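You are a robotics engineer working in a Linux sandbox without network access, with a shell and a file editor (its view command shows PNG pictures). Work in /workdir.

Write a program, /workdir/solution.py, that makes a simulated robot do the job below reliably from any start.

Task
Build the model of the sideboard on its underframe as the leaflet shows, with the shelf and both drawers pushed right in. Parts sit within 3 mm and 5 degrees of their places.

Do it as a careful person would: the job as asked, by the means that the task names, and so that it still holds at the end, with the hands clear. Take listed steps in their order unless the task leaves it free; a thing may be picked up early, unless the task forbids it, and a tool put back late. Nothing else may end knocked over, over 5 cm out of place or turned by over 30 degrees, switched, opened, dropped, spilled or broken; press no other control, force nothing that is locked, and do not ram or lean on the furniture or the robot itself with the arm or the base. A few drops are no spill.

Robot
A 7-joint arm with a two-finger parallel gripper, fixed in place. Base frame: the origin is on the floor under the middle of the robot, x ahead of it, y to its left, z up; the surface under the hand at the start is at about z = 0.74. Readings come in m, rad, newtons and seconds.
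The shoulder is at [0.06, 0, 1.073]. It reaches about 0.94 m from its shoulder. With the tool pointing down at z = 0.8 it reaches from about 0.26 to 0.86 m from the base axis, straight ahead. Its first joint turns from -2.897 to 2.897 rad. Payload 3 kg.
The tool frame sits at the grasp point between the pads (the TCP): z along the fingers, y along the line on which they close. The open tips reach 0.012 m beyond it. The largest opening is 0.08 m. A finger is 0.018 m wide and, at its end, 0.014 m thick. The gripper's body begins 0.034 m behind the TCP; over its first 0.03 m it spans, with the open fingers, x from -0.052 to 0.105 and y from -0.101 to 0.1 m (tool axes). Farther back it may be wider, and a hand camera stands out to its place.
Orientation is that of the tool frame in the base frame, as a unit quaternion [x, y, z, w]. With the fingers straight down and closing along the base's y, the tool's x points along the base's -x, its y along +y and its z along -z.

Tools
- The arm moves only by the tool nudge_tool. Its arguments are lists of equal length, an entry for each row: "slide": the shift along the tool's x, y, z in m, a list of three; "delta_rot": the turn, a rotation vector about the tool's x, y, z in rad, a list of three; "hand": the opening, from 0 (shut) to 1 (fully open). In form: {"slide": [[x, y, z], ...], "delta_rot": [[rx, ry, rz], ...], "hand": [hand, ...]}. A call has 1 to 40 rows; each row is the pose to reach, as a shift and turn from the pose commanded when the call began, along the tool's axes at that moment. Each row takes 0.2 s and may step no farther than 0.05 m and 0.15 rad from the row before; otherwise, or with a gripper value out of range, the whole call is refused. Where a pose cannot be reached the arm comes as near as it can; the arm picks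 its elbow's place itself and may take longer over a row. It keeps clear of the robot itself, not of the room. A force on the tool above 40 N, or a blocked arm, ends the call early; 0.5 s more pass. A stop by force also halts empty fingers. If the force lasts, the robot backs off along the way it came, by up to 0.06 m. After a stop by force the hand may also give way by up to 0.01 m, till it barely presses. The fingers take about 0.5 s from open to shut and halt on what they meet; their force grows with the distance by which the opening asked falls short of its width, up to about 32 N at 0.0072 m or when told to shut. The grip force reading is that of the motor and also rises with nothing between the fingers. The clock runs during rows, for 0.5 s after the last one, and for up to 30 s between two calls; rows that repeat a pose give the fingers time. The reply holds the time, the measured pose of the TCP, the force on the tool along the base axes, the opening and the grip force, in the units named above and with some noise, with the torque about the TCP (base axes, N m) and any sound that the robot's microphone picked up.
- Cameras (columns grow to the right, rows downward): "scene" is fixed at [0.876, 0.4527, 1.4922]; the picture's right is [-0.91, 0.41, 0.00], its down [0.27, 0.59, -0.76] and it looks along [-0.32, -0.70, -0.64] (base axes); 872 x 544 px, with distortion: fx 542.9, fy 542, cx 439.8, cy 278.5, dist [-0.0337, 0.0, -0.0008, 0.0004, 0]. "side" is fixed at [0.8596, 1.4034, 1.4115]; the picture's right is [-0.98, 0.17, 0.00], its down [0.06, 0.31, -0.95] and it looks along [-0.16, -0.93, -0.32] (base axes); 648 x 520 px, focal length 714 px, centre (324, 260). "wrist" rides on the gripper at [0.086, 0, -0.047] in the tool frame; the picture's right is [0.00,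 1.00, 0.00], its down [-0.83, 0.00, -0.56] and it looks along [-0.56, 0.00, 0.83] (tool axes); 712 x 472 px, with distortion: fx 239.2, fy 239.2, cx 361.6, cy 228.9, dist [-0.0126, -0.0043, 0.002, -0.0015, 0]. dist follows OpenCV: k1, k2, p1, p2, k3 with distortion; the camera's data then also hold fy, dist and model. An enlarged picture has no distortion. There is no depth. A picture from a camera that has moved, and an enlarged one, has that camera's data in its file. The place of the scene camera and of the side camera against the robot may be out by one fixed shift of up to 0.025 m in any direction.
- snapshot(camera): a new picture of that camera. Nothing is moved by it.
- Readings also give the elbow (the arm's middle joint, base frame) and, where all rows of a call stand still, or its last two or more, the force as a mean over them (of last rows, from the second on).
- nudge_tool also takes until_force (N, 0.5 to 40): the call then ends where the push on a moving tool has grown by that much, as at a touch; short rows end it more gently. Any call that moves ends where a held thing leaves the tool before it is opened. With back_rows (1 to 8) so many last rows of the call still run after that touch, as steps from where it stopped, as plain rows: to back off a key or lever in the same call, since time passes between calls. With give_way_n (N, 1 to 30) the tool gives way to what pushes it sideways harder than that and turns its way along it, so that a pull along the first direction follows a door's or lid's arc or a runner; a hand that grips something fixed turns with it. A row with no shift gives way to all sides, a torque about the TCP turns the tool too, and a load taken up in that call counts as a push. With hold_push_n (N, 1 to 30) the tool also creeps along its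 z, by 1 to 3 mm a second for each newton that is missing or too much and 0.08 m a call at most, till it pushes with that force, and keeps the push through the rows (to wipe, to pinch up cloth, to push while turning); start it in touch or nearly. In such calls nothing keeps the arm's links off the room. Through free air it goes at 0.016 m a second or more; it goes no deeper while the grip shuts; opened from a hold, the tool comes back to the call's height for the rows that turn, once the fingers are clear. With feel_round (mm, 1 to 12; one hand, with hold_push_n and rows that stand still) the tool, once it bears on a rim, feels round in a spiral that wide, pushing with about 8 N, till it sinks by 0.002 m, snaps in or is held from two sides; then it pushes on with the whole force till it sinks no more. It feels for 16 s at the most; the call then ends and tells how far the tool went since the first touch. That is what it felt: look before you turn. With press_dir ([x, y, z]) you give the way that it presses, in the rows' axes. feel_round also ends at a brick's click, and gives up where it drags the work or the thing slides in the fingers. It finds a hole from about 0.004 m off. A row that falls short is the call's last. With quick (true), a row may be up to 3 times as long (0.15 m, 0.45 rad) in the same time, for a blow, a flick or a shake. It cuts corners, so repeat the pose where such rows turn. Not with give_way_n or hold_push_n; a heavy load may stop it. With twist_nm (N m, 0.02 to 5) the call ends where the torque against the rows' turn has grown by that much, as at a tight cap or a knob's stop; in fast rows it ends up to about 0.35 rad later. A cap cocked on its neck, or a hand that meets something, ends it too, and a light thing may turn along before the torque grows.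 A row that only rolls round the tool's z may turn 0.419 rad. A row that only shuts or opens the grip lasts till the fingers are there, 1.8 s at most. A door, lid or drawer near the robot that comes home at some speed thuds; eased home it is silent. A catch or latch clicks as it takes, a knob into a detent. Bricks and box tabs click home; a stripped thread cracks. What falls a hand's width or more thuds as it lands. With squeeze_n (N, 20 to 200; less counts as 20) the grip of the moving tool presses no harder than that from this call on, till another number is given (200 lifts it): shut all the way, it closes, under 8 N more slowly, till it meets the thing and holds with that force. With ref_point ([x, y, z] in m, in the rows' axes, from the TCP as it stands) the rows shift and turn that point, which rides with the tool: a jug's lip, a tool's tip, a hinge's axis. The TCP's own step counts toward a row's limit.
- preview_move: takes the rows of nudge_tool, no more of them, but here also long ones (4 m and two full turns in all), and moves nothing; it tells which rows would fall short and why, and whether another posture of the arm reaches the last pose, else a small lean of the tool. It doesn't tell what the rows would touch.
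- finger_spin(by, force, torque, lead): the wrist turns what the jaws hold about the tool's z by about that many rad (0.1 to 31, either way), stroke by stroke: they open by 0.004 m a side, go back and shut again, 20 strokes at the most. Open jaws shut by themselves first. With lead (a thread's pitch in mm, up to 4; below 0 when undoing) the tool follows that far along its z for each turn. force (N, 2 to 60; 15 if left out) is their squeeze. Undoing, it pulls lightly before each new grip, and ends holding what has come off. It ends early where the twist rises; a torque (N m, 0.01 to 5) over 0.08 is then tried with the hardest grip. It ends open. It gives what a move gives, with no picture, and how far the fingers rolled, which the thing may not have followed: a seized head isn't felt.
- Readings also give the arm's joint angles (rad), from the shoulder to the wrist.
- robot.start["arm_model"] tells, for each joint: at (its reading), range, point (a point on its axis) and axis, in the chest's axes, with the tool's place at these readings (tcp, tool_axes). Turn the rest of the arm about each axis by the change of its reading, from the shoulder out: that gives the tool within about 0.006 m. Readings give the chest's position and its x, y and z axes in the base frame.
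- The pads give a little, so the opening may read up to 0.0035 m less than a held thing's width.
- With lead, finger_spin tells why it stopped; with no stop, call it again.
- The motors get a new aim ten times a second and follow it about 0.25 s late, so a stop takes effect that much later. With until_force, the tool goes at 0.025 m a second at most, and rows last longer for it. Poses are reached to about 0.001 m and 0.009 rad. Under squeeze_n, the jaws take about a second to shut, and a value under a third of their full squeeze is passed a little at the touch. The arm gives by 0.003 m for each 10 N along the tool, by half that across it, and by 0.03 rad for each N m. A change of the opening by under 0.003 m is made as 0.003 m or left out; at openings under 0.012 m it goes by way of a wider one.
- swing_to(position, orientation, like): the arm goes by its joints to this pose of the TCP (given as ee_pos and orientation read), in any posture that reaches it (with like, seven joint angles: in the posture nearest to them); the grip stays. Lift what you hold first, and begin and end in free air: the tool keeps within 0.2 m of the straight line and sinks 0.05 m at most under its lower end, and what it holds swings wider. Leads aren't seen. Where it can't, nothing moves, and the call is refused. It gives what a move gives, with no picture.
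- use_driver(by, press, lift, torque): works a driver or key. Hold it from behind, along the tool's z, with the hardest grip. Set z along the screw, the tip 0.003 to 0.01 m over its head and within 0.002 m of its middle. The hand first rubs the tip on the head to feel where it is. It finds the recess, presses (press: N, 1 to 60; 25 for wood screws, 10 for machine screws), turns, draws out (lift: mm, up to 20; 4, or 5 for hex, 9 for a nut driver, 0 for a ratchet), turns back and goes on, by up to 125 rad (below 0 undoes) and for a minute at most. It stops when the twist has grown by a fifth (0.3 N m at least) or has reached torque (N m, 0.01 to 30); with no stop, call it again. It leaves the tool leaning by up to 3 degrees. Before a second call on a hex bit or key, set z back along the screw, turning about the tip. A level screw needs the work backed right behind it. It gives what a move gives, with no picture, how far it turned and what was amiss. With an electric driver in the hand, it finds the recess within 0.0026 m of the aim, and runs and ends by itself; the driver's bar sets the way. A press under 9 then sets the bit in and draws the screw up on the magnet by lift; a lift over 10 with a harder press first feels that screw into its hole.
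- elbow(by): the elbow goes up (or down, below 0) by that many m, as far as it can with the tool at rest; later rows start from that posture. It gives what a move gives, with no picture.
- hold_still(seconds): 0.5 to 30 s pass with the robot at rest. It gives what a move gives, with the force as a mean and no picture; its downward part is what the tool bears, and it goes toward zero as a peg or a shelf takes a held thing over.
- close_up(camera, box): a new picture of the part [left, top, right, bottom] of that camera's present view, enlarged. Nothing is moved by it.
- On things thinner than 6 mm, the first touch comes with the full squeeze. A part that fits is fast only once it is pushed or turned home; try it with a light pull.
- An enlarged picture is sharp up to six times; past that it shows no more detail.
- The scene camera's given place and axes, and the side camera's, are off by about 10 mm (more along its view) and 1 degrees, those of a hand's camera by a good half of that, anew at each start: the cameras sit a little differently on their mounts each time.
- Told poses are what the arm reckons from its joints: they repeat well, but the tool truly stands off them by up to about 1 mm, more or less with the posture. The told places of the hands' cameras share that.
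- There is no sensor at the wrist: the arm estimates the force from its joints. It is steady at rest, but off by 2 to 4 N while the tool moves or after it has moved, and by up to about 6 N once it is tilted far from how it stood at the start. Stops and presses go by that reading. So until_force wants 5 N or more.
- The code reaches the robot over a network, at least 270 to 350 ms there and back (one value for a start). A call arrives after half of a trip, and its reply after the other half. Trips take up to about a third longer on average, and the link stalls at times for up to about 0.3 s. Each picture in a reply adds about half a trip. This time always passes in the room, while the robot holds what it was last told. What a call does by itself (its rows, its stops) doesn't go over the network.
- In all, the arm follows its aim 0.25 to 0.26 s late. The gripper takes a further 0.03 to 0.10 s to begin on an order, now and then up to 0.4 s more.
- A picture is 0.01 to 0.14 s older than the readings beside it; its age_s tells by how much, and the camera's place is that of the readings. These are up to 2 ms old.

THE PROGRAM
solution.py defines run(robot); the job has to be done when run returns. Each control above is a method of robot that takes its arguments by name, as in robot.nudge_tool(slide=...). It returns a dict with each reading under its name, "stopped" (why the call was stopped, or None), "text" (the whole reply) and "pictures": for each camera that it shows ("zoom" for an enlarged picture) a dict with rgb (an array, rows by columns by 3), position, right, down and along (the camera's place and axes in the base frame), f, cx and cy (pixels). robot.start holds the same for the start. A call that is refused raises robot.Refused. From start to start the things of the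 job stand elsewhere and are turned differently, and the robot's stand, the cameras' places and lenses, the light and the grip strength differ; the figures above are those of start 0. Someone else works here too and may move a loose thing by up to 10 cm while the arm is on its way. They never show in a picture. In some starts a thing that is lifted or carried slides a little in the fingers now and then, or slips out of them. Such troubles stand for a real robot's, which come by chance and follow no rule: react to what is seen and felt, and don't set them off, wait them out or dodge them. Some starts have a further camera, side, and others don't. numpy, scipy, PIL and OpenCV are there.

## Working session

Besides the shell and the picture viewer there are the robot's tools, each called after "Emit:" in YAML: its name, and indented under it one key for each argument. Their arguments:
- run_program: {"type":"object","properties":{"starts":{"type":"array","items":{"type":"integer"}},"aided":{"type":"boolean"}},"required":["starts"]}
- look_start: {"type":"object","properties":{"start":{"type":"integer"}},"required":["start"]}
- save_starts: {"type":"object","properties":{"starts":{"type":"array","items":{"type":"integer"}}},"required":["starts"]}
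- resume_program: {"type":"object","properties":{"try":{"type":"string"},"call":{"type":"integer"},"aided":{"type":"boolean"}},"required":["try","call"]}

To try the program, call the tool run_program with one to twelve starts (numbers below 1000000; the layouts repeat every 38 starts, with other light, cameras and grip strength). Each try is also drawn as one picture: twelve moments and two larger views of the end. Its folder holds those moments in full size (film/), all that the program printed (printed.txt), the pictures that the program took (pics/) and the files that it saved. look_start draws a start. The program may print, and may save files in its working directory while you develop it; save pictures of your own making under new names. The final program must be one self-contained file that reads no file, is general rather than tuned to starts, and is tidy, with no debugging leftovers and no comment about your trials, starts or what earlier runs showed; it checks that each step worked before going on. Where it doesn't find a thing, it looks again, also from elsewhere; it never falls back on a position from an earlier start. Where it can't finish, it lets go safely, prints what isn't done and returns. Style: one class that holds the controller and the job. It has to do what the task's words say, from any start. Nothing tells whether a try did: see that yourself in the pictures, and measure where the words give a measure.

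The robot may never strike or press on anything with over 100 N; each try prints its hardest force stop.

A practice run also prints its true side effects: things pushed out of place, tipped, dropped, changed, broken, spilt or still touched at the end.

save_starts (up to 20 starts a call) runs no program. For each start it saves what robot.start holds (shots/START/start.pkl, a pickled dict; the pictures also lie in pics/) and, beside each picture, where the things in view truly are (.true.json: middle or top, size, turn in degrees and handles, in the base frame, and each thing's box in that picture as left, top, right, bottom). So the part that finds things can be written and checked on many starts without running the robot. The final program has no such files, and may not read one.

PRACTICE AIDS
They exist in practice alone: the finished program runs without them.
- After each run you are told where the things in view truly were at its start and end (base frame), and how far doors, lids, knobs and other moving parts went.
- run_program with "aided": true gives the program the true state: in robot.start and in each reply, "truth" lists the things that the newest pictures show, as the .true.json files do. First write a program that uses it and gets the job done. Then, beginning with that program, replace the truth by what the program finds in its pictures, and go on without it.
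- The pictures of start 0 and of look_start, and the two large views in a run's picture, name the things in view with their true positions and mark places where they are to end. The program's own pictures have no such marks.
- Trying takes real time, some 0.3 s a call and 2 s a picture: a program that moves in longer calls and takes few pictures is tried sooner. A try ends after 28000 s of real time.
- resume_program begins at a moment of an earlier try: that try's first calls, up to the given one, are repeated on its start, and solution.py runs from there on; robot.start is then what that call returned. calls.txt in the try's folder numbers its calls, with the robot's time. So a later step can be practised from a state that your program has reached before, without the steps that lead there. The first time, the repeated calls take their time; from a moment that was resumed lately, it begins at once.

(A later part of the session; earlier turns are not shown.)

```bash
cd /workdir; cat src/70_job.py
```

```text
    # ------------------------------------------------------------ the steps of the leaflet

    def mount(self, kind, seats, grips, put_in, prepare=None):
        """Fetch a part of this kind and put it into one of the seats, anew if it doesn't sit well."""
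        def effort(part, grip):
            return self.effort(part.pose @ grip.pose, grip.opening, part)

        def trouble(part, seat, grip):
            tool = self.model.pose @ seat @ grip.pose
            polar = to_polar(tool)
            return (effort(part, grip) + to_polar(part.pose)[1] + strain(tool) + 0.05 * abs(polar[3])
                    + 0.2 * cramp(polar - (0, 0.1, 0, 0, 0, 0)))

        parts = [part for part in self.all_of(kind) if part.base is not self.model]
        for _ in range(20):
            part, seat, grip = min(itertools.product(parts, seats, grips), key=lambda option: trouble(*option))
            parts, misplaced, origin = [part], part.base is self.model, (part.base, part.pose)
            log('MOUNT', kind, 'effort %.2f' % effort(part, grip), 'polar', to_polar(part.pose @ grip.pose))  #DEV
            if misplaced and effort(part, grip) > 3:
                if kind in self.inspect():
                    break
                return
            try:
                if not misplaced and effort(part, grip) > (2 if part.handled else np.clip(self.spare_grip(part, part.pose)[0], 1.2, 2)):
                    self.bring_near(part)
                    continue
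                if prepare and not misplaced:
                    prepare()
                if self.take(part, grip) and not (misplaced or self.has_slid()) and put_in(part, seat):
                    return
                if self.held:
                    self.set_down()
            except Lost:
                if self.recover(part, *origin, seat):
                    return
        raise Stuck(f"a {kind} could not be put in")

    def recover(self, part, base, origin, seat):
        """Find a part that has slipped out of the fingers; tells whether it fell into its seat."""
        self.ck('lost')  #DEV
        shape, seated = SHAPES[part.kind], self.model.pose @ seat
        part.handled = False
        self.set_hand(self.grip.opening)
        self.line(within_reach(shifted(self.aim, UP * 0.07)))
        slots = [rack.pose @ seat for rack, seat in self.free_slots(part.kind)]
        self.seek(part, *[where for where in (origin, seated, *slots) if norm((where - part.pose)[:2, 3]) < 0.05])
        if apart(shape, part.pose, seated) < 2.2 * MM:
            part.base, part.seat, part.pose = self.model, seat, seated
        elif base is not self.model and apart(shape, part.pose, origin) < 4 * MM:
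            part.base = base
        return part.base is self.model

    def fit_board(self, kind, y):
        """The second board of a pair is let go early, since the first is in the fingers' way."""
        top, second = kind == "top board", y < 0
        seats = [at_mm(0, y, 133, yaw) for yaw in (0, 180)] if top else [at_mm(0, y, 36, 180 * second)]
        depth = 4.5 if second else 9

        def put_in(part, seat):
            return (self.lower(self.model, seat, (10.5 if top else 8,), (0, -95 - y, 0), depth + 0.3 if second else 0)
                    and self.sits_well(part, (0.5, 0.5, 2, 10, 10, 4), (0, 0, 6, 0, 40, 0)))
        self.mount(kind, seats, board_grips(depth, 17 if top and not second else 0), put_in, (lambda: self.right_panels(y)) if top else None)

    def fit_upright(self, kind, x, yaws):
        def put_in(part, seat):
            return (self.lower(self.model, seat, (10.5,), (-11 if x > 0 else 11, 0, 0))
                    and self.sits_well(part, (0.5, 0.5, 1, 5, 15, 10), (0, 0, 0, 0, 80, 0)))
        self.mount(kind, [at_mm(x, 0, 36.5, yaw) for yaw in yaws], face_grips(kind), put_in)

    def fit_panel(self, kind, x, y):
        def stands(part):
            return self.sits_well(part, (0.5, 0.7, 1, 5, 15, 6), (0, 0, 0, 0, 130, 0))

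        def put_in(part, seat):
            if not self.lower(self.model, seat, (92, 6), (0, -np.sign(y) * 11, 0)):
                return False
            if stands(part):
                return True
            self.stand_up(part)
            return stands(part)
        self.mount(kind, [at_mm(x, y, 41, yaw) for yaw in (90, -90)], face_grips(kind), put_in)

    def stand_up(self, panel):
        """Bring a panel that leans in its groove upright between the fingers."""
        log('NOTE stand up', panel.kind, pv(inv(self.model.pose @ panel.seat) @ panel.pose))  #DEV
        grip = min((panel.seat @ tool_at(0, 0, 90, yaw) for yaw in (90, -90)), key=lambda grip: abs(to_polar(self.model.pose @ grip)[3] - 0.5))
        self.opening = 0.034
        self.travel(shifted(self.model.pose @ grip, UP * 0.06), self.model.pose @ grip)
        self.locate(self.look(), self.model)
        self.line(shifted(self.model.pose @ grip, UP * 0.025))
        if self.line(self.model.pose @ grip, 4 * MM, until_force=6):
            for opening in (0.028, 0.022, 0.016):
                self.set_hand(opening)
            self.cage()
            self.set_hand(0.014)
        self.line(shifted(self.aim, UP * 0.06), 0.015)

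    def right_panels(self, y):
        """See to it that the panels on this side of the model stand straight, as the top board's groove asks."""
        panels = [part for part in self.members(self.model) if part.kind in PANELS and part.seat[1, 3] * y > 0]
        for _ in range(4):
            for part in panels:
                part.pose = self.model.pose @ part.seat
            view = self.view_model(tool_at(0, 1.7 * y + 20, 250, 90))
            fits = [self.measure([view], part, np.array([0.5, 0.7, 1, 5, 15, 6]) * MM, (0, 0, 0, 0, 0.13, 0)) for part in panels]
            leaning = [part for part, fit in zip(panels, fits) if apart(SHAPES[part.kind], fit.pose, part.pose) > 2.5 * MM]
            log('NOTE panels', ' '.join('%.1f/%.2f' % (apart(SHAPES[part.kind], fit.pose, part.pose) / MM, fit.support) for part, fit in zip(panels, fits)))  #DEV
            if not leaning:
                return
            for part in leaning:
                self.stand_up(part)
        raise Stuck("the panels don't stand straight")

    def level_shelf(self):
        """Rest the shelf's far edge on the table and sink the hand, so that the shelf swings up in the fingers."""
        spot = self.free_spot([(EYE, np.array([box(90, (-70, 35), 1)]))], [tool_at(0, -45, 28, 90)]) @ at_mm(0, 30, 0)
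        pivot, hand = (inv(self.hold) @ SHELF_PIVOT)[:3, 3], (spot @ tool_at(0, 0, 0, 90))[:3, :3]

        def shelf_at(slope):
            return spot @ pose(turn=(-slope, 0, 0)) @ at_mm(0, 0, 2.5) @ SHELF_LEVEL

        slopes = np.linspace(np.arcsin(-self.hold[2, 2]), np.radians(17), 16)
        rows = [pose(apply(shelf_at(slope), pivot), hand) @ inv(SHELF_PIVOT) for slope in slopes]
        self.travel(shifted(rows[0], UP * 0.03), rows[0], rows[-1], shifted(rows[-1], UP * 0.05))
        self.line(shifted(rows[0], UP * 2 * MM), 5 * MM, until_force=8)
        self.send(rows + rows[-1:], free=False)
        self.hold = inv(self.tool()) @ shelf_at(slopes[-1])
        self.line(shifted(self.aim, UP * 0.05), 0.012)
        self.measure_hold(self.look())

    def shove(self, view, point):
        """How far the model has been pushed back or tipped at this point of it."""
        shape, others, where = self.whole(self.model), self.solids(self.model, *self.members(self.model)), self.model.pose
        found = search_pose([view], shape, where @ at_mm(0, 3, 0), others, (0, 7 * MM, 0, 0.04, 0, 0), 8)
        fit = fit_pose([view], shape, found, others, np.array([1 * MM, 4 * MM, 1 * MM, 0.03, 0.002, 0.02]), where)
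        log('     shove sup %.2f %s' % (fit.support, pv(inv(where) @ fit.pose)))  #DEV
        return apply(inv(where) @ fit.pose, point)[1] - point[1] if fit.support > 0.45 else 0.01

    def slide_in(self, seat, slack):
        """Slide the part in the hand into its bay, slack mm over its seat, as far as the hand can go, and let go."""
        def before(way):
            return self.carrying(self.model.pose @ shifted(seat, (0.7 * aside, -way, 0.7 * up + slack * MM)))

        def gets_to(way):
            self.line(before(way), 2.5 * MM, free=False, until_force=10)
            view, hold = self.look(), self.hold
            self.measure_hold(view, far=False)
            shove = self.shove(view, seat[:3, 3] * (1, 0, 1) - (0, 0.045, 0))
            log('     SLIDE %.0f at %.1f %.1f shove %.1f held %.1f' % (way / MM, aside / MM, up / MM, shove / MM, apart(SHAPES[self.held.kind], hold, self.hold) / MM))  #DEV
            return shove < 1.5 * MM + 0.1 * (BAY_DEPTH - way) and apart(SHAPES[self.held.kind], hold, self.hold) < 2 * MM + 0.2 * (BAY_DEPTH - way)

        stand_off = (0, -BAY_DEPTH - 0.026, 0), (0, -0.02, 0), (0, -0.045, 0.025)
        self.sight(self.model, seat, *stand_off)
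        for up, aside in TAPS[:9]:
            self.line(before(BAY_DEPTH + 7 * MM), 5 * MM)
            view = self.look()
            self.measure_hold(view, far=False)
            if not self.locate(view, self.model):
                self.sight(self.model, seat, *stand_off)
            self.steady(before(BAY_DEPTH + 3 * MM))
            if all(gets_to(BAY_DEPTH - depth * MM) for depth in (4, 12)):
                break
        else:
            self.line(before(BAY_DEPTH + 0.025), 5 * MM)
            return False
        others, fingers = self.solids(), hand_boxes(WIDEST)
        way = next((way for way in np.arange(20, 60) * MM if clearance([(before(way), fingers)], others) > 2 * MM), 0.06)
        log('     way %.1f' % (way / MM))  #DEV
        self.line(before(way), 4 * MM, free=False, until_force=10)
        self.let_go(self.model, seat, self.model.pose[:3, :3] @ (0, -0.025, 0.025))
        return True

    def view_model(self, tool, points=None):
        """Look at the model from this pose in its frame, and bring it up to date."""
        for _ in range(3):
            self.travel(within_reach(self.model.pose @ tool))
            view = self.look(None if points is None else apply(self.model.pose, points))
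            if self.locate(view, self.model):
                return view
            self.seek(self.model)
        raise Stuck("the model can't be made out")

    def sticks_out(self, part, way):
        """How far the shelf or a drawer, thought to be about this way out of its bay, is seen to stand out."""
        part.pose = self.model.pose @ shifted(part.seat, (0, -way, 0))
        front = np.array([box((-50, 128), (-60 - way / MM, -30), (30, 144))])
        view = self.view_model(tool_at(BAYS[2], -14, 190, 90), filling([(EYE, front)], 1))
        along = np.abs(part.seat[1, :3])
        fit = self.measure([view], part, np.r_[0.5 * MM + 4 * MM * along, 0.01, 0.01, 0.01], np.r_[8 * MM * along, 0, 0, 0],
                           *[self.model.pose @ part.seat] * bool(0 < way < 0.012))
        log('     WAY %.2f %s' % (fit.support, pv(inv(self.model.pose) @ fit.pose @ inv(part.seat))))  #DEV
        return (part.seat - inv(self.model.pose) @ fit.pose)[1, 3] if fit.support > 0.45 else way + 0.012

    def push_home(self, part, point, lean):
        """Push a part right in with the tips of the shut fingers at this point of it (mm), watching the model."""
        spot = apply(part.seat, np.array(point) * MM)

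        def before(way):
            return self.model.pose @ flat(*spot - (0, way, 0)) @ tool_at(0, 0, 0, 90, -lean) @ at_mm(9, 0, -12)

        self.opening = 0
        left = (part.seat - inv(self.model.pose) @ part.pose)[1, 3]
        for beyond in (0.7, 1.5, 1.5, 2.3):
            self.travel(before(left + 0.022), before(0))
            if not self.locate(self.look(), self.model):
                left = self.sticks_out(part, left)
                continue
            self.line(before(left + 0.014))
            for way in np.linspace(left, -beyond * MM, 2 + int(abs(left) / (7 * MM)))[1:]:
                self.line(before(way), 2.5 * MM, free=False, until_force=12)
                part.pose = self.model.pose @ shifted(part.seat, (0, -way, 0))
                if way > 0 and self.shove(self.look(), spot) > 2.5 * MM:
                    log('NOTE shoved at %.1f' % (way / MM))  #DEV
                    break
            self.line(before(way + 6 * MM), 2 * MM, 0, free=False)
            self.line(before(way + 0.028))
            left = self.sticks_out(part, max(way, 0))
            part.pose = self.model.pose @ shifted(part.seat, (0, -left, 0))
            if left < (1.4 if beyond < 2 else 3) * MM:
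                return True
        raise Stuck(f"the {part.kind} doesn't go right in")

    def fit_shelf(self):
        def put_in(part, seat):
            self.level_shelf()
            self.ck('shelf level')  #DEV
            return self.slide_in(seat, 0.3) and self.push_home(part, (1.6, 0, 80.5), 24)
        self.mount("shelf", [at_mm(BAYS[2], 36.15, 89.2) @ SHELF_LEVEL], SHELF_GRIPS, put_in)

    def fit_drawer(self, z, grips, lean):
        def put_in(part, seat):
            return self.slide_in(seat, 0.7) and self.push_home(part, KNOB[:3, 3] / MM, lean)
        self.mount("drawer", [at_mm(BAYS[2], -3.85, z)], grips, put_in)

    def steps(self):
        """The leaflet's steps in their order: a name, a method and its arguments."""
        sides = (("back", 22.5), ("front", -22.5))
        return ([(f"{side} bottom board", self.fit_board, "bottom board", y) for side, y in sides]
                + [("grooved upright", self.fit_upright, "grooved upright", STATIONS[k], [yaw]) for k, yaw in ((2, 180), (3, 0))]
                + [("upright", self.fit_upright, "upright", STATIONS[k], (0, 180)) for k in (1, 0, 4)]
                + [("back panel", self.fit_panel, f"{size} panel", x, 38.65) for size, x in zip(("wide", "narrow", "narrow", "wide"), BAYS)]
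                + [("door", self.fit_panel, "door", x, -38.65) for x in BAYS[::3]]
                + [(f"{side} top board", self.fit_board, "top board", y) for side, y in sides]
                + [("shelf", self.fit_shelf), ("lower drawer", self.fit_drawer, 47, drawer_grips(28), 33),
                   ("upper drawer", self.fit_drawer, 91.9, drawer_grips(22, 8), 15)])

    def inspect(self):
        """The kinds of the parts that a look over the whole model shows out of place."""
        for part in self.members(self.model):
            part.pose = self.model.pose @ part.seat
        views = [self.view_model(tool_at(x, -40, 215, 90)) for x in (-70, 70)]
        fits = [(part, self.measure(views, part, np.array([1, 1, 1, 10, 10, 10]) * MM, np.array([4, 4, 4, 0, 0, 0]) * MM))
                for part in self.members(self.model)]
        log('NOTE inspect', ' '.join('%.1f/%.2f/%d' % (apart(SHAPES[part.kind], part.pose, fit.pose) / MM, fit.support, fit.count) for part, fit in fits))  #DEV
        return [part.kind for part, fit in fits if fit.count > 100 and (fit.support < 0.35 or unseated(SHAPES[part.kind], fit.pose, part.pose) > 3 * MM)]

    def withdraw(self):
        """Put down what the hand holds, and take it clear of everything."""
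        with suppress(Stuck, Lost, self.robot.Refused):
            if self.held:
                self.set_down()
        with suppress(Stuck, Lost, self.robot.Refused):
            if self.held:
                self.line(shifted(self.aim, UP * (self.table - self.aim[2, 3])), 5 * MM, free=False, until_force=6)
                self.let_go()
            self.travel(from_polar(to_polar(self.aim)[0], 0.42, 1.08))

    def build(self):
        """Do the whole job, and say what is left of it."""
        steps = self.steps()
        try:
            self.survey()
            while self.done < len(steps):
                name, method, *arguments = steps[self.done]
                log('STEP', self.done, name)  #DEV
                method(*arguments)
                self.done += 1
                self.ck('done %d' % self.done)  #DEV
            amiss = self.inspect()
            print(f"All parts are put in, but these seem out of place: {', '.join(amiss)}." if amiss else "The sideboard is built.")
        except (Stuck, self.robot.Refused) as trouble:
            print(f"Stopped: {trouble}. Not done: {', '.join(step[0] for step in steps[self.done:]) or 'the last check'}.")
        self.withdraw()
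```

```bash
cd /workdir; cat src/65_handle.py
```

```text
    # ------------------------------------------------------------ handling

    def effort(self, tool, opening, *without):
        """Near zero where the arm gets to this pose with ease and the hand has room, above one where not."""
        table = flat(0, 0, self.table), np.array([box(3000, 3000, (-600, -4))])
        hands = [(shifted(tool, UP * height), hand_boxes(opening)) for height in (0, 0.04)]
        room = clearance(hands, self.solids(*without) + [ROBOT_COLUMN, table], 0.02)
        failures = sum(norm((tool - failed)[:3, 3]) < 0.01 and norm(rotvec(inv(tool) @ failed)) < 0.3 for failed in self.failed_grips)
        return (max(strain(tool), strain(shifted(tool, UP * 0.07)), 0.3 * cramp(to_polar(tool)), (0.235 - stretch(tool)) / 0.02) + 0.45 * failures
                + 0.03 * abs(to_polar(tool)[3]) + max(0, 4 * MM - room) / (2 * MM) + 0.1 * (1 - room / 0.02))

    def take(self, part, grip):
        """Look at a part from above its grip, close on it and lift it; tells whether that worked."""
        base = part.base or part
        self.opening = grip.opening
        goal = part.pose @ grip.pose
        self.travel(within_reach(shifted(goal, UP * 0.07)), goal, within_reach(shifted(goal, UP * 0.08)))
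        view = self.look(apply(base.pose, SHAPES[base.kind].points) if base is not part else None)
        if not self.locate(view, base):
            self.seek(base)
            return False
        if base is not part:
            loose = 10 * part.handled
            spread = np.array([0.3 + 0.1 * loose, 2, 0.2, 2, 4 + 10 * loose, 4 + loose]) * MM
            part.pose = self.measure([view], part, spread, (MM, 0, 0, 0, 0.17, 0) if loose else None).pose
        goal = part.pose @ grip.pose
        depth = apply(part.pose, corners(SHAPES[part.kind]))[:, 2].max() - goal[2, 3] + 0.015
        self.line(shifted(goal, UP * (depth + 4 * MM)))
        if self.reach_down(goal):
            self.set_hand(0)
            if abs(self.reply["gripper_width"] - grip.width + 1.5 * MM) < 2.6 * MM:
                off = inv(self.tool()) @ goal
                self.hold = pose(off[:3, 3] * (1, 0, 1), rotvec(off) * (0, 1, 0)) @ inv(grip.pose)
                self.held, self.grip, part.base = part, grip, None
                self.line(within_reach(shifted(self.aim, UP * 0.05)), 0.012)
                self.measure_hold(self.look())
                if base is part:
                    self.make_room()
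                return True
            self.set_hand(grip.opening)
        self.failed_grips.append(goal)
        self.line(within_reach(shifted(self.aim, UP * 0.05)))
        return False

    def reach_down(self, goal):
        """Bring the open fingers down to a grip; where their tips get to the table, they end just clear of it."""
        gap = lowest_point(goal, self.opening) - self.table
        if gap > 1.2 * MM:
            return self.line(goal, 4 * MM, until_force=9)
        goal = shifted(goal, -UP * (gap + 0.6 * MM))
        if not self.line(shifted(goal, UP * 3.5 * MM), 4 * MM, 0, until_force=9):
            return False
        self.line(goal, 0.8 * MM, free=False)
        return self.line(shifted(goal, UP * (self.tool()[2, 3] - goal[2, 3] + 0.9 * MM)), free=False)

    def make_room(self):
        """Take the part in the hand a little aside if it hangs close beside something."""
        def room(tool):
            return clearance(placed(SHAPES[self.held.kind], tool @ self.hold) + [(tool, hand_boxes(WIDEST))], others, 0.02)

        others = self.solids()
        if room(self.aim) < 8 * MM:
            self.line(max((shifted(self.aim, way) for way in 7 * np.c_[TAPS[5:], np.zeros(8)]), key=room), 0.005)

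    def has_slid(self):
        """Is the part in the hand far from where it was gripped?"""
        return apart(SHAPES[self.held.kind], self.hold, inv(self.grip.pose)) > 8 * MM

    def carrying(self, where):
        """The tool pose that puts the part in the hand at this pose."""
        return where @ inv(self.hold)

    def sight(self, base, seat, aside, *then):
        """From beside the seat, see both the part in the hand and the thing that is to take it."""
        for _ in range(3):
            self.travel(self.carrying(base.pose @ shifted(seat, aside)), *[self.carrying(base.pose @ shifted(seat, way)) for way in then])
            view = self.look()
            self.measure_hold(view)
            if self.locate(view, base):
                return
            self.seek(base)
        raise Stuck(f"the {base.kind} can't be made out")

    def steady(self, goal):
        """Go to the goal, and turn off it and back till the tool's attitude is right for the part in it."""
        self.line(goal)
        levers = apply(self.hold, corners(SHAPES[self.held.kind]))
        for _ in range(4):
            error = rotvec(inv(goal) @ self.tool())
            if norm(np.cross(error, levers)).max() < 0.65 * MM:
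                break
            self.send([goal @ pose(turn=-error / norm(error) * 0.012)] + [goal] * 2)

    def height_over(self, target):
        """How far the part in the hand has still to sink, at its highest corner."""
        points = corners(SHAPES[self.held.kind])
        return (apply(self.tool() @ self.hold, points) - apply(target, points))[:, 2].max()

    def enter(self, target, rim):
        """Tap round till the part is past a rim of its seat; gives where the seat proved to be."""
        def over(spot, height):
            return self.carrying(shifted(spot, UP * (rim + height)))

        if not self.line(over(target, 3 * MM), 8 * MM, 0, until_force=9):
            return None
        self.steady(over(target, 2.5 * MM))
        for x, y in TAPS:
            spot = target @ flat(x, y)
            lift = [over(spot, 2 * MM)] * 3 if x or y else []
            self.send(lift + [over(spot, height * MM) for height in (0.5, -1.5, -3, -3)], free=False)
            log('     TAP %s rim %.1f at %.1f %.1f left %.1f' % (self.held.kind, rim / MM, x / MM, y / MM, (self.height_over(target) - rim) / MM))  #DEV
            if self.height_over(target) < rim - 1.4 * MM:
                return spot
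        return None

    def lower(self, base, seat, rims, aside, rest=0.0):
        """Lower the part in the hand into its seat and let go; tells whether it went in.

        rims are the heights (mm) over the seat at which it has to find its way, rest where it is let go.
        """
        part, rest = self.held, (rest + 0.3) * MM
        for _ in range(3):
            self.sight(base, seat, np.add(aside, (0, 0, rims[0] + 28)) * MM, UP * (rims[0] + 25) * MM, 0 * UP, UP * 0.07)
            target = base.pose @ seat
            self.line(self.carrying(shifted(target, UP * (rims[0] + 25) * MM)), 0.04, 0)
            for rim in rims:
                target = self.enter(target, rim * MM)
                if target is None:
                    break
            else:
                self.line(self.carrying(shifted(target, UP * rest)), 2 * MM, free=False, until_force=8)
                if "board" in part.kind:
                    self.measure_hold(self.look())
                log('     LEFT %.1f' % ((self.height_over(target) - rest) / MM))  #DEV
                if self.height_over(target) < rest + (1.6 if base is self.model else 8) * MM:
                    self.let_go(base, seat)
                    return True
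            self.line(shifted(self.aim, UP * (rims[0] * MM + 0.02 - self.height_over(base.pose @ seat))), 0.01, free=False)
        return False

    def let_go(self, base=None, seat=None, away=UP * 0.07):
        part = self.held
        part.pose, part.base, part.seat = self.tool() @ self.hold, base, seat
        self.held = None
        if base is self.model and part.kind in PANELS:
            self.cage()
        self.set_hand(self.grip.opening)
        self.line(within_reach(shifted(self.aim, away)), 0.015)

    def cage(self):
        """Keep the fingers close beside a panel, without holding it, till it stands at rest."""
        self.set_hand(8.5 * MM)
        self.send([self.aim] * 4, free=False)

    def sits_well(self, part, spread, search):
        """Look at a part that was let go and tell whether it is in its seat."""
        view = self.look()
        part.pose = part.base.pose @ part.seat
        self.locate(view, part.base)
        fit = self.measure([view], part, np.array(spread) * MM, np.array(search) * MM)
        off = unseated(SHAPES[part.kind], fit.pose, part.pose)
        log('     SITS %s off %.1f sup %.2f' % (part.kind, off / MM, fit.support))  #DEV
        if off > 2.2 * MM:
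            part.pose = fit.pose
        return fit.support > 0.5 and off <= 2.2 * MM

    def free_spot(self, solids, tools, *spots, yaws=(0, -0.4, 0.4)):
        """A pose on the table, its y turned so from straight away, with room for these solids and easy for these tool poses."""
        bare = np.uint8(height_map(self.solids() + [ROBOT_COLUMN], 0) == 0)
        rooms = np.minimum(cv2.distanceTransform(bare, cv2.DIST_L2, 5) * MAP_CELL, self.ground + 0.03)
        spots = np.array([*spots] + [flat(*from_polar(bearing, distance, 0)[:2, 3], self.table, bearing - np.pi / 2 + yaw)
                                     for bearing in to_polar(self.model.pose)[0] + np.arange(-1, 1.01, 0.08)
                                     for distance in np.arange(0.34, 0.72, 0.03) for yaw in yaws])
        room = rooms[cells_of(carried(filling(solids, 0.02), spots))].min(1)
        behind = apply(inv(self.model.pose), spots[:, :3, 3])[:, 1] > -0.03
        merits = (np.minimum(room, 0.07) - 0.2 * (room < 0.005) - 0.03 * behind
                  - 0.02 * norm(spots[:, :3, 3] - self.aim[:3, 3]) - 0.05 * np.abs(norm(spots[:, :2, 3] - SHOULDER[:2]) - 0.53))
        best, most = None, -np.inf
        for k in np.argsort(-merits):
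            if merits[k] > most + 0.008:
                merit = merits[k] - 0.06 * sum(self.effort(spots[k] @ tool, WIDEST) for tool in tools)
                best, most = (spots[k], merit) if merit > most else (best, most)
        return best

    def free_slots(self, kind):
        """The racks and their empty slots in which a part of this kind can stand."""
        racks = [rack for rack in self.things if kind in RACK_CONTENTS.get(rack.kind, ()) or kind in PANELS and rack.kind in RACK_CONTENTS]
        return [(rack, in_slot(k)) for rack in racks for k in range(6)
                if all(norm((other.seat - in_slot(k))[:3, 3]) > 0.01 for other in self.members(rack))]

    def best_slot(self):
        """The best slot for the part in the hand, if the hand gets to any."""
        def effort(rack, seat):
            return self.effort(self.carrying(rack.pose @ seat), self.grip.opening)

        slots = [(rack, seat @ turn) for rack, seat in self.free_slots(self.held.kind) for turn in (EYE, HALF_TURN)]
        return min((slot for slot in slots if effort(*slot) < 1.2), default=None,
                   key=lambda slot: effort(*slot) + 8 * slot[1][0, 3] + (self.held.kind not in RACK_CONTENTS[slot[0].kind]))

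    def set_down(self):
        """Put the part in the hand away: a plate into a rack or on its end where the hand can, anything else flat on the table."""
        part, slot = self.held, self.best_slot()
        part.handled = True
        if slot and self.lower(*slot, (22,), (0, 0, 0)):
            part.pose = part.base.pose @ part.seat
            return
        if part.kind == "shelf" and self.hold[2, 0] < 0:
            self.hold = self.hold @ HALF_TURN
        stands = part.kind in PLATES and self.hold[2, 2] < -0.5
        rest = EYE if stands else min(lying(part.kind), key=lambda rest: self.carrying(rest)[2, 2])

        def tool_on(spot):
            tool = self.carrying(spot @ rest)
            return shifted(tool, UP * (0.3 * MM + max(0, spot[2, 3] - lowest_point(tool, WIDEST))))

        homes = [thing.home for thing in self.things if "board" in thing.kind and "board" in part.kind]
        spot = self.free_spot([(rest, SHAPES[part.kind].hull[None])], [tool_on(EYE), next_grip(part.kind, rest)],
                              *homes, *[home @ HALF_TURN for home in homes], yaws=np.arange(12) * np.pi / 6 if part.kind in PLATES else (0, -0.4, 0.4))
        log('NOTE down', 'stands' if stands else 'lies', to_polar(tool_on(spot)), 'effort %.2f then %.2f' % (self.effort(tool_on(spot), WIDEST), self.effort(spot @ next_grip(part.kind, rest), WIDEST)), pv(inv(self.model.pose) @ spot))  #DEV
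        self.travel(within_reach(shifted(tool_on(spot), UP * 0.04)), tool_on(spot))
        self.measure_hold(self.look())
        self.line(shifted(tool_on(spot), UP * 0.012))
        self.line(shifted(tool_on(spot), UP * 3 * MM), 3 * MM, 0, free=False, until_force=10)
        self.line(shifted(self.aim, UP * -3.3 * MM), 0.9 * MM, free=False)
        self.let_go()
        part.pose = spot @ rest

    def spare_grip(self, part, where):
        """The best grip by which to move a part that is at this pose: its effort, the like pose that it counts from, and the grip."""
        def trouble(effort, _, grip):
            return effort + (effort > 1) + grip.pose[2, 2] - 4 * grip.pose[2, 3] + grip.toll

        options = [(self.effort(where @ turn @ grip.pose, grip.opening, part), where @ turn, grip) for turn in like_poses(part.kind)
                   for grip in spare_grips(part.kind) if (where @ turn @ grip.pose)[2, 2] < -0.5]
        return min(options, default=(np.inf, where, None), key=lambda option: trouble(*option))

    def drag(self, part, worst):
        """Draw a part, under the tips of the shut fingers, to where gripping it takes less effort than this; tells whether it could."""
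        def room(way):
            return clearance(placed(SHAPES[part.kind], shifted(part.pose, way)), others, 0.002)

        def trouble(tool, way):
            tip = apply(tool, (0, 0, 0.012))
            efforts = [self.effort(shifted(tool, way * share), 0, part) for share in np.linspace(0, 1, 1 + int(np.ceil(norm(way) / 0.05)))]
            return max(efforts) + 5 * norm(tip - middle) + 20 * (tip[2] - middle[2])

        others, middle = self.solids(part) + [ROBOT_COLUMN], apply(part.pose, SHAPES[part.kind].hull.mean(0))
        ways = []
        for heading in (flat(0, 0, 0, yaw_of(self.model.pose) + angle)[:3, 0] for angle in np.arange(16) * np.pi / 8):
            free = itertools.takewhile(lambda way: room(way) > room(0) - 2 * MM and self.ground[cells_of(middle + way)] > min(0, self.ground[cells_of(middle)] - 0.005),
                                       np.outer(np.arange(0.015, 0.3, 0.015), heading))
            ways += [(self.spare_grip(part, shifted(part.pose, way))[0], way) for way in list(free)[::-4]]
        tools = [from_polar(*to_polar(pose(tip + 2 * MM * UP))[:3], twist, 0, lean) @ at_mm(0, 0, -12 - 12 * abs(lean))
                 for tip in upper_face(part.kind, part.pose) for twist in np.arange(-3, 7) * np.pi / 6 for lean in (0, -0.45, 0.45)]
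        tools = sorted(tools, key=lambda tool: trouble(tool, 0 * UP))[:16]
        for effort, way in sorted((option for option in ways if option[0] <= worst), key=lambda option: min(option[0], 99) + 3 * norm(option[1])):
            tool = min(tools, key=lambda tool: trouble(tool, way))
            if trouble(tool, way) < 2.2:
                break
        else:
            return False
        log('NOTE drag', way, to_polar(tool), 'trouble %.2f' % trouble(tool, way), 'then %.2f' % effort)  #DEV
        self.opening = 0
        self.travel(within_reach(shifted(tool, UP * 0.07)), tool, shifted(tool, way))
        self.line(shifted(tool, UP * 0.012))
        for _ in range(4):
            self.line(shifted(self.aim, UP * -0.024), 3 * MM, free=False, until_force=6)
            left = (shifted(tool, way) - self.aim)[:3, 3] * (1, 1, 0)
            start = shifted(self.aim, left * min(1, 4 * MM / norm(left)))
            self.send(rows_between(self.aim, start, 1.5 * MM) + rows_between(start, shifted(self.aim, left), 8 * MM), free=False, hold_push_n=6)
            if not self.reply["stopped"]:
                break
        self.aim, self.aim_doubt = self.tool(), 1.0
        part.pose = shifted(part.pose, (self.aim - tool)[:3, 3] * (1, 1, 0))
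        self.line(within_reach(shifted(self.aim, UP * 0.07)), 0.015)
        self.opening = WIDEST
        self.seek(part)
        return True

    def bring_near(self, part):
        """Move a part that can't be gripped as its seat asks to a place where it can."""
        effort, part.pose, grip = self.spare_grip(part, part.pose)
        log('NOTE near effort %.2f' % effort, grip and pv(grip.pose), grip and to_polar(part.pose @ grip.pose))  #DEV
        if effort > (2 if part.base else 1.2) and self.drag(part, np.inf if effort > 2.6 else effort - 0.3):
            return
        if effort > 2.6:
            raise Stuck(f"the hand has no room to take the {part.kind}")
        if self.take(part, grip):
            self.set_down()
```

```bash
cd /workdir; cat src/30_vision.py; cat src/90_dev.py; cat x/hy.py
```

```text
# ---------------------------------------------------------------- pictures

EDGE_CONTRAST = 0.07
PIXEL_NOISE = 1.0


def project(view, points):
    """Pixels of base-frame points; points behind the camera land far outside."""
    local = (points - view.pose[:3, 3]) @ view.pose[:3, :3]
    depth = np.maximum(local[..., 2], 1e-3)
    x, y = local[..., 0] / depth, local[..., 1] / depth
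    r2 = x * x + y * y
    k1, k2, p1, p2 = view.dist[:4]
    gain = np.where(r2 < 3.6, 1 + k1 * r2 + k2 * r2 * r2, 50.0)
    u = x * gain + 2 * p1 * x * y + p2 * (r2 + 2 * x * x)
    v = y * gain + p1 * (r2 + 2 * y * y) + 2 * p2 * x * y
    return np.stack([view.fx * u + view.cx, view.fy * v + view.cy], -1)


def in_picture(view, pixels, margin=3):
    rows, cols = view.image.shape[:2]
    inside = (pixels[..., 0] > margin) & (pixels[..., 0] < cols - 1 - margin) & (pixels[..., 1] > margin) & (pixels[..., 1] < rows - 1 - margin)
    return inside if view.ignored is None else inside & (sample(view.ignored, pixels) == 0)


def sample(image, pixels):
    grid = pixels.reshape(len(pixels), -1, 2).astype(np.float32)
    values = cv2.remap(image, grid, None, cv2.INTER_LINEAR, borderMode=cv2.BORDER_REPLICATE)
    return values.reshape(pixels.shape[:-1] + image.shape[2:])


def hidden(eye, points, solids, margin=0.0):
    """Which points do the solids, pairs of pose and boxes, hide from the eye?"""
    result = np.zeros(len(points), bool)
    for where, boxes in solids:
        origin = (eye - where[:3, 3]) @ where[:3, :3]
        rays = (points - eye) @ where[:3, :3]
        rays[np.abs(rays) < 1e-9] = 1e-9
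        grown = boxes + np.array([[-margin], [margin]])
        hull = np.array([[grown[:, 0].min(0), grown[:, 1].max(0)]])
        chosen = np.flatnonzero(~result)
        for group in (hull, grown):
            t = (group[None] - origin) / rays[chosen, None, None]
            enter, leave = t.min(2).max(2), t.max(2).min(2)
            chosen = chosen[((enter < leave) & (enter < 1) & (leave > 0)).any(1)]
        result[chosen] = True
    return result


def visible_edges(view, shape, where, others):
    """The edge points of a shape that this view shows."""
    points = apply(where, shape.points)
    index = np.flatnonzero(in_picture(view, project(view, points)))
    eye = view.pose[:3, 3]
    lifted = apply(where, shape.points[index] + 0.1 * MM * shape.outward[index])
    index = index[~hidden(eye, lifted, placed(shape, where))]
    index = index[~hidden(eye, points[index], view.hand)]
    return index[~hidden(eye, points[index], others, -0.2 * MM)]


def edge_profiles(view, shape, where, index, reach, taps):
    """Edge strength across each edge point, and how its pixel offset follows the pose.

    The pose changes by a shift and a turn along the shape's own axes.
    """
    points, along = shape.points[index], shape.along[index]
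    probes = np.stack([points, points + MM * along] + [points + MM * e for e in np.eye(3)])
    pixels = project(view, apply(where, probes))
    tangent = pixels[1] - pixels[0]
    normal = tangent[:, ::-1] * (1, -1) / (norm(tangent)[:, None] + 1e-9)
    slope = np.einsum("knj,nj->nk", pixels[2:] - pixels[0], normal) / MM
    jacobian = np.hstack([slope, np.cross(points, slope)])
    step = np.maximum(reach(jacobian) / taps, 0.6)
    across = np.arange(-taps - 2, taps + 3)[None, None, :, None] * (step[:, None] * normal)[:, None, None]
    lengthwise = np.linspace(-0.8, 0.8, 5)[None, :, None, None] * tangent[:, None, None]
    colour = sample(view.image, pixels[0][:, None, None] + lengthwise + across).mean(1)
    level = cv2.blur(colour.mean(2), (7, 1))[:, 1:-1]
    strength = norm(colour[:, 2:] - colour[:, :-2]) / (level + 25)
    strength *= (norm(tangent) > 0.35 * norm(slope) * MM)[:, None]
    return strength, jacobian, step


def edge_peaks(strength):
    """Clearness (0 to 1) and exact place of each peak of the profiles."""
    left, mid, right = strength[:, :-2], strength[:, 1:-1], strength[:, 2:]
    peak = (mid > left) & (mid >= right)
    clear = peak * mid ** 2 / (mid ** 2 + EDGE_CONTRAST ** 2)
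    place = np.where(peak, 0.5 * (right - left) / np.maximum(2 * mid - left - right, 1e-9), 0)
    return clear, place + np.arange(mid.shape[1]) - mid.shape[1] // 2


def search_pose(views, shape, where, others, ranges, cells=6):
    """The pose on a grid of the given half ranges whose edges the pictures support best."""
    ranges = np.asarray(ranges, float)
    axes = [np.linspace(-r, r, 2 * cells + 1) if r else [0.0] for r in ranges]
    grid = np.array(list(itertools.product(*axes)))
    score = np.zeros(len(grid))
    taps = 4 * cells
    for view in views:
        index = visible_edges(view, shape, where, others)
        index = index[::1 + len(index) // 400]
        if not len(index):
            continue
        strength, jacobian, step = edge_profiles(view, shape, where, index, lambda j: np.abs(j) @ ranges, taps)
        clear = edge_peaks(strength)[0].astype(np.float32)
        clear = cv2.GaussianBlur(cv2.dilate(clear, np.ones((1, 3))), (5, 1), 1.0)
        place = np.rint((jacobian / step[:, None]) @ grid.T).astype(int) + taps
        score += shape.weight[index] @ np.take_along_axis(clear, np.clip(place, 0, 2 * taps), 1)
    score *= 1 - 0.01 * ((grid / np.maximum(ranges, 1e-9)) ** 2).sum(1)
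    best = grid[np.argmax(score)]
    return where @ pose(best[:3], best[3:])


def drawn(view, shape, where, index, thickness):
    """A picture of these edge points of a shape."""
    ends = shape.points[index, None] + 2 * MM * np.array([[-1], [1]]) * shape.along[index, None]
    canvas = np.zeros(view.image.shape[:2], np.uint8)
    return cv2.polylines(canvas, list(np.rint(project(view, apply(where, ends))).astype(np.int32)), False, 1, thickness)


def edge_length(view, shape, where, index):
    """How many pixels these edge points cover; edges that fall together count once."""
    return drawn(view, shape, where, index, 2).sum() / 3


def fit_pose(views, shape, where, others, spread, expected=None):
    """Refine a pose till the shape's edges lie on those in the pictures.

    spread is how far each freedom is likely to be from the expected pose. The result tells the pose,
    the share of edges that were met (support) and their length less half of the rest's (worth).
    """
    spread = np.maximum(spread, 1e-7)
    expected = where if expected is None else expected
    seen = [(view, visible_edges(view, shape, where, others)) for view in views]
    seen = [(view, index) for view, index in seen if len(index)]
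    result = SimpleNamespace(pose=where, support=0.0, worth=0.0, count=0, doubt=spread)
    if not seen:
        return result
    weight = np.concatenate([shape.weight[index] for _, index in seen])
    for width in (3.0, 2.0, 1.3, 1.0):
        parts = [edge_profiles(view, shape, where, index, lambda j: np.full(len(j), 7.0), 7) for view, index in seen]
        strength, jacobian, _ = (np.concatenate(p) for p in zip(*parts))
        clear, place = edge_peaks(strength)
        off = inv(expected) @ where
        off = np.r_[off[:3, 3], rotvec(off)]
        change = np.zeros(6)
        rows = np.arange(len(clear))
        for _ in range(4):
            miss = place - (jacobian @ change)[:, None]
            trust = clear * np.exp(-0.5 * (miss / width) ** 2)
            pick = trust.argmax(1)
            trust = trust[rows, pick] * weight / PIXEL_NOISE ** 2
            normal = (jacobian.T * trust) @ jacobian + np.diag(spread ** -2.0)
            change = np.linalg.solve(normal, jacobian.T @ (trust * place[rows, pick]) - off / spread ** 2)
        where = where @ pose(change[:3], change[3:])
    met = clear[rows, pick] * (np.abs(miss[rows, pick]) < 1.2)
    result.pose, result.count = where, len(met)
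    result.support = float(met @ weight / weight.sum())
    result.worth = sum(edge_length(view, shape, where, index[part > 0.5]) - 0.5 * edge_length(view, shape, where, index[part <= 0.5])
                       for (view, index), part in zip(seen, np.split(met, np.cumsum([len(index) for _, index in seen]))))
    result.doubt = np.sqrt(np.diag(np.linalg.inv(normal)))
    result.detail = (seen, place[rows, pick], jacobian, trust)  #DEV
    return result


def settle(views, shape, where, others):
    """Fit all six freedoms of a shape, from a rough guess of its pose."""
    middle = pose(shape.points.mean(0))
    shape, where = join([(shape, inv(middle))]), where @ middle
    ranges = np.r_[1, 1, 1, 1 / np.array([norm(np.delete(shape.points, k, 1)).max() for k in range(3)])]
    for way in (9 * MM, 5 * MM, 3 * MM):
        for freedoms in ((0, 0, 1, 1, 1, 0), (1, 1, 0, 0, 0, 1)):
            where = search_pose(views, shape, where, others, way * ranges * freedoms, 5)
    for _ in range(2):
        fit = fit_pose(views, shape, where, others, 2 * MM * ranges)
        where = fit.pose
    fit.pose = where @ inv(middle)
    return fit

import pickle, time, traceback, os
np.set_printoptions(suppress=True, precision=2, linewidth=200)
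CAP = 900
LOG = open('log.txt', 'w')
def log(*a):
    print(*a, file=LOG, flush=True)
def pv(a):
    return '[%s | %s]' % (' '.join('%.2f' % v for v in a[:3, 3] * 1e3), ' '.join('%.1f' % v for v in rotvec(a) * 1e3))
class Spy:
    def __init__(s, robot, n): s.r = robot; s.n = n; s.start = robot.start; s.Refused = robot.Refused
    def __getattr__(s, name):
        def call(**kw):
            r = getattr(s.r, name)(**kw); s.n += 1
            if s.n > CAP: raise RuntimeError('cap')
            return r
        return call
def overlay(v, items, name):
    im = np.ascontiguousarray(v.image[..., ::-1].clip(0, 255).astype(np.uint8))
    for pts, col in items:
        for u in project(v, pts):
            if abs(u).max() < 1e4: cv2.circle(im, tuple((u * 16).astype(int)), 10, col, -1, cv2.LINE_AA, 4)
    cv2.imwrite(name, im, [cv2.IMWRITE_JPEG_QUALITY, 90])
_fit = fit_pose
def fit_pose(views, shape, where, others, spread, expected=None):
    r = _fit(views, shape, where, others, spread, expected)
    if len(views) == 1 and r.count and hasattr(views[0], 'marks'):
        views[0].marks.append((apply(r.pose, shape.points[r.detail[0][0][1]]), [(0, 255, 0), (255, 0, 255), (0, 255, 255), (255, 255, 0)][len(views[0].marks) % 4]))
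    return r
class Dev(Sideboard):
    last = None; resumed = False
    def survey(s):
        if s.model is None: super().survey(); s.ck('surveyed')
    def flush(s):
        if s.last is not None and s.last.marks: overlay(s.last, s.last.marks, 'fit%04d.jpg' % s.last.n)
    def look(s, points=None):
        s.flush(); v = super().look(points); v.marks = []; v.n = s.robot.n; s.last = v
        log('%4d look f%.0f off %s' % (s.robot.n, v.fx, pv(inv(s.tool()) @ v.tool)))
        return v
    def send(s, rows, free=True, **o):
        if not rows: return True
        g = rows[-1]; r = super().send(rows, free, **o); p = s.reply
        rel = pv(inv(s.model.pose) @ s.tool() @ s.hold) if s.held and norm((s.tool() - s.model.pose)[:2, 3]) < 0.25 else ''
        e = s.tool(); F = p.get('mean force', p['force'])
        log('%4d t%.0f send n%d %s err %s F%s q%s w%.1f %s %s' % (s.robot.n, p['time'], len(rows), o or '', pv(pose(e[:3, 3] - g[:3, 3], e[:3, :3] @ g[:3, :3].T)), list(F), ','.join('%.1f' % v for v in p['joint angles']), p['gripper_width'] * 1e3, rel, p['stopped'] or ('' if r else 'MISS')))
        extra = [k for k in p if k not in KEYS]
        if extra: log('      ', {k: p[k] for k in extra})
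        return r
    def measure(s, views, thing, *a, **k):
        r = super().measure(views, thing, *a, **k)
        log('     measure %s%s sup %.2f n%d d %s doubt %s' % (thing.kind, '', r.support, r.count, pv(inv(thing.pose) @ r.pose), r.doubt * 1e3))
        return r
    def measure_hold(s, view, *a, **k):
        h = s.hold; r = super().measure_hold(view, *a, **k)
        log('     hold sup %.2f w%d d(tool) %s doubt %s' % (r.support, r.worth, pv(s.hold @ inv(h)), r.doubt * 1e3))
        return r
    def ck(s, label=''):
        d = {k: v for k, v in vars(s).items() if k not in ('robot', 'last')}
        d['reply'] = {k: v for k, v in s.reply.items() if k != 'pictures'}
        d['lens'] = SimpleNamespace(**{**vars(s.lens), 'image': np.zeros((472, 712, 1), np.uint8)})
        pickle.dump(d, open('ck%04d.pkl' % s.robot.n, 'wb')); log('CK', s.robot.n, label, 'real %.0f' % (time.time() - T0))
    def ext(s, P, size, cam='scene'):
        pic = s.fixed.get(cam)
        if pic is None: return
        d = np.array(P) - pic['position']; z = d @ pic['along']; u = pic['f'] * d @ pic['right'] / z + pic['cx']; v = pic['f'] * d @ pic['down'] / z + pic['cy']; w = pic['f'] * size / z
        try: s.robot.close_up(camera=cam, box=[int(max(0, u - w)), int(max(0, v - w * .62)), int(min(u + w, 2 * pic['cx'] - 20)), int(min(v + w * .62, 2 * pic['cy'] - 20))])
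        except s.robot.Refused as e: log('ext refused', e)
KEYS = {'stops so far', 'stopped', 'text', 'time', 'ee_pos', 'orientation', 'force', 'torque', 'gripper_width', 'finger_force', 'joint angles', 'elbow', 'chest position', 'chest axes', 'pictures', 'mean force', 'truth', "joints allow a turn about the tool's z of"}
T0 = time.time()
def run(robot):
    if robot.start['time'] > 1:
        import glob
        cks = [(f, pickle.load(open(f, 'rb'))) for f in sorted(glob.glob('/workdir/runs/*/ck*.pkl'), reverse=True)]
        f, d = min(cks, key=lambda c: norm(np.subtract(c[1]['reply']['ee_pos'], robot.start['ee_pos'])) + 1e-4 * abs(c[1]['reply']['time'] - robot.start['time']))
        log('resumed', f)
        job = Dev.__new__(Dev); vars(job).update(d); job.robot = Spy(robot, int(f[-8:-4])); job.resumed = True
        job.arm = make_arm(pickle.load(open('/workdir/shots/0/start.pkl', 'rb'))) if not hasattr(job, 'arm') else job.arm
        for t in job.things: t.handled = getattr(t, 'handled', False); t.faint = getattr(t, 'faint', False)
        job.failed_grips = getattr(job, 'failed_grips', []); job.lens.ignored = None
        if job.ground.shape[-1] == 2: job.ground = depth_map(job.ground[:, 0])
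    else:
        job = Dev(Spy(robot, 0)); job.fixed = {k: {a: b for a, b in p.items() if a != 'rgb'} for k, p in robot.start['pictures'].items()}
    try:
        main(job)
    except Exception:
        log(traceback.format_exc()); print(traceback.format_exc()[-600:])
    job.flush(); log('END real %.0f' % (time.time() - T0))
import re,glob,numpy as np,sys
np.set_printoptions(precision=1,suppress=True,linewidth=220)
for f in sorted(glob.glob('runs/037*/log.txt')+glob.glob('runs/040*/log.txt')):
    first=[];tot=[];cur=None;prev=''
    for l in open(f):
        if l.startswith('MOUNT'):
            if cur: first.append(cur[0]); tot.append(sum(cur))
            cur=[]
        m=re.search(r'hold sup .*d\(tool\) \[([^|]*)\|',l)
        if m and cur is not None: cur.append(float(m.group(1).split()[1]))
    if cur: first.append(cur[0]); tot.append(sum(cur))
    first,tot=np.array(first),np.array(tot)
    print(f[5:16],'first med %.2f sd %.2f | total med %.2f sd %.2f'%(np.median(first),first.std(),np.median(tot),tot.std()),tot)
```

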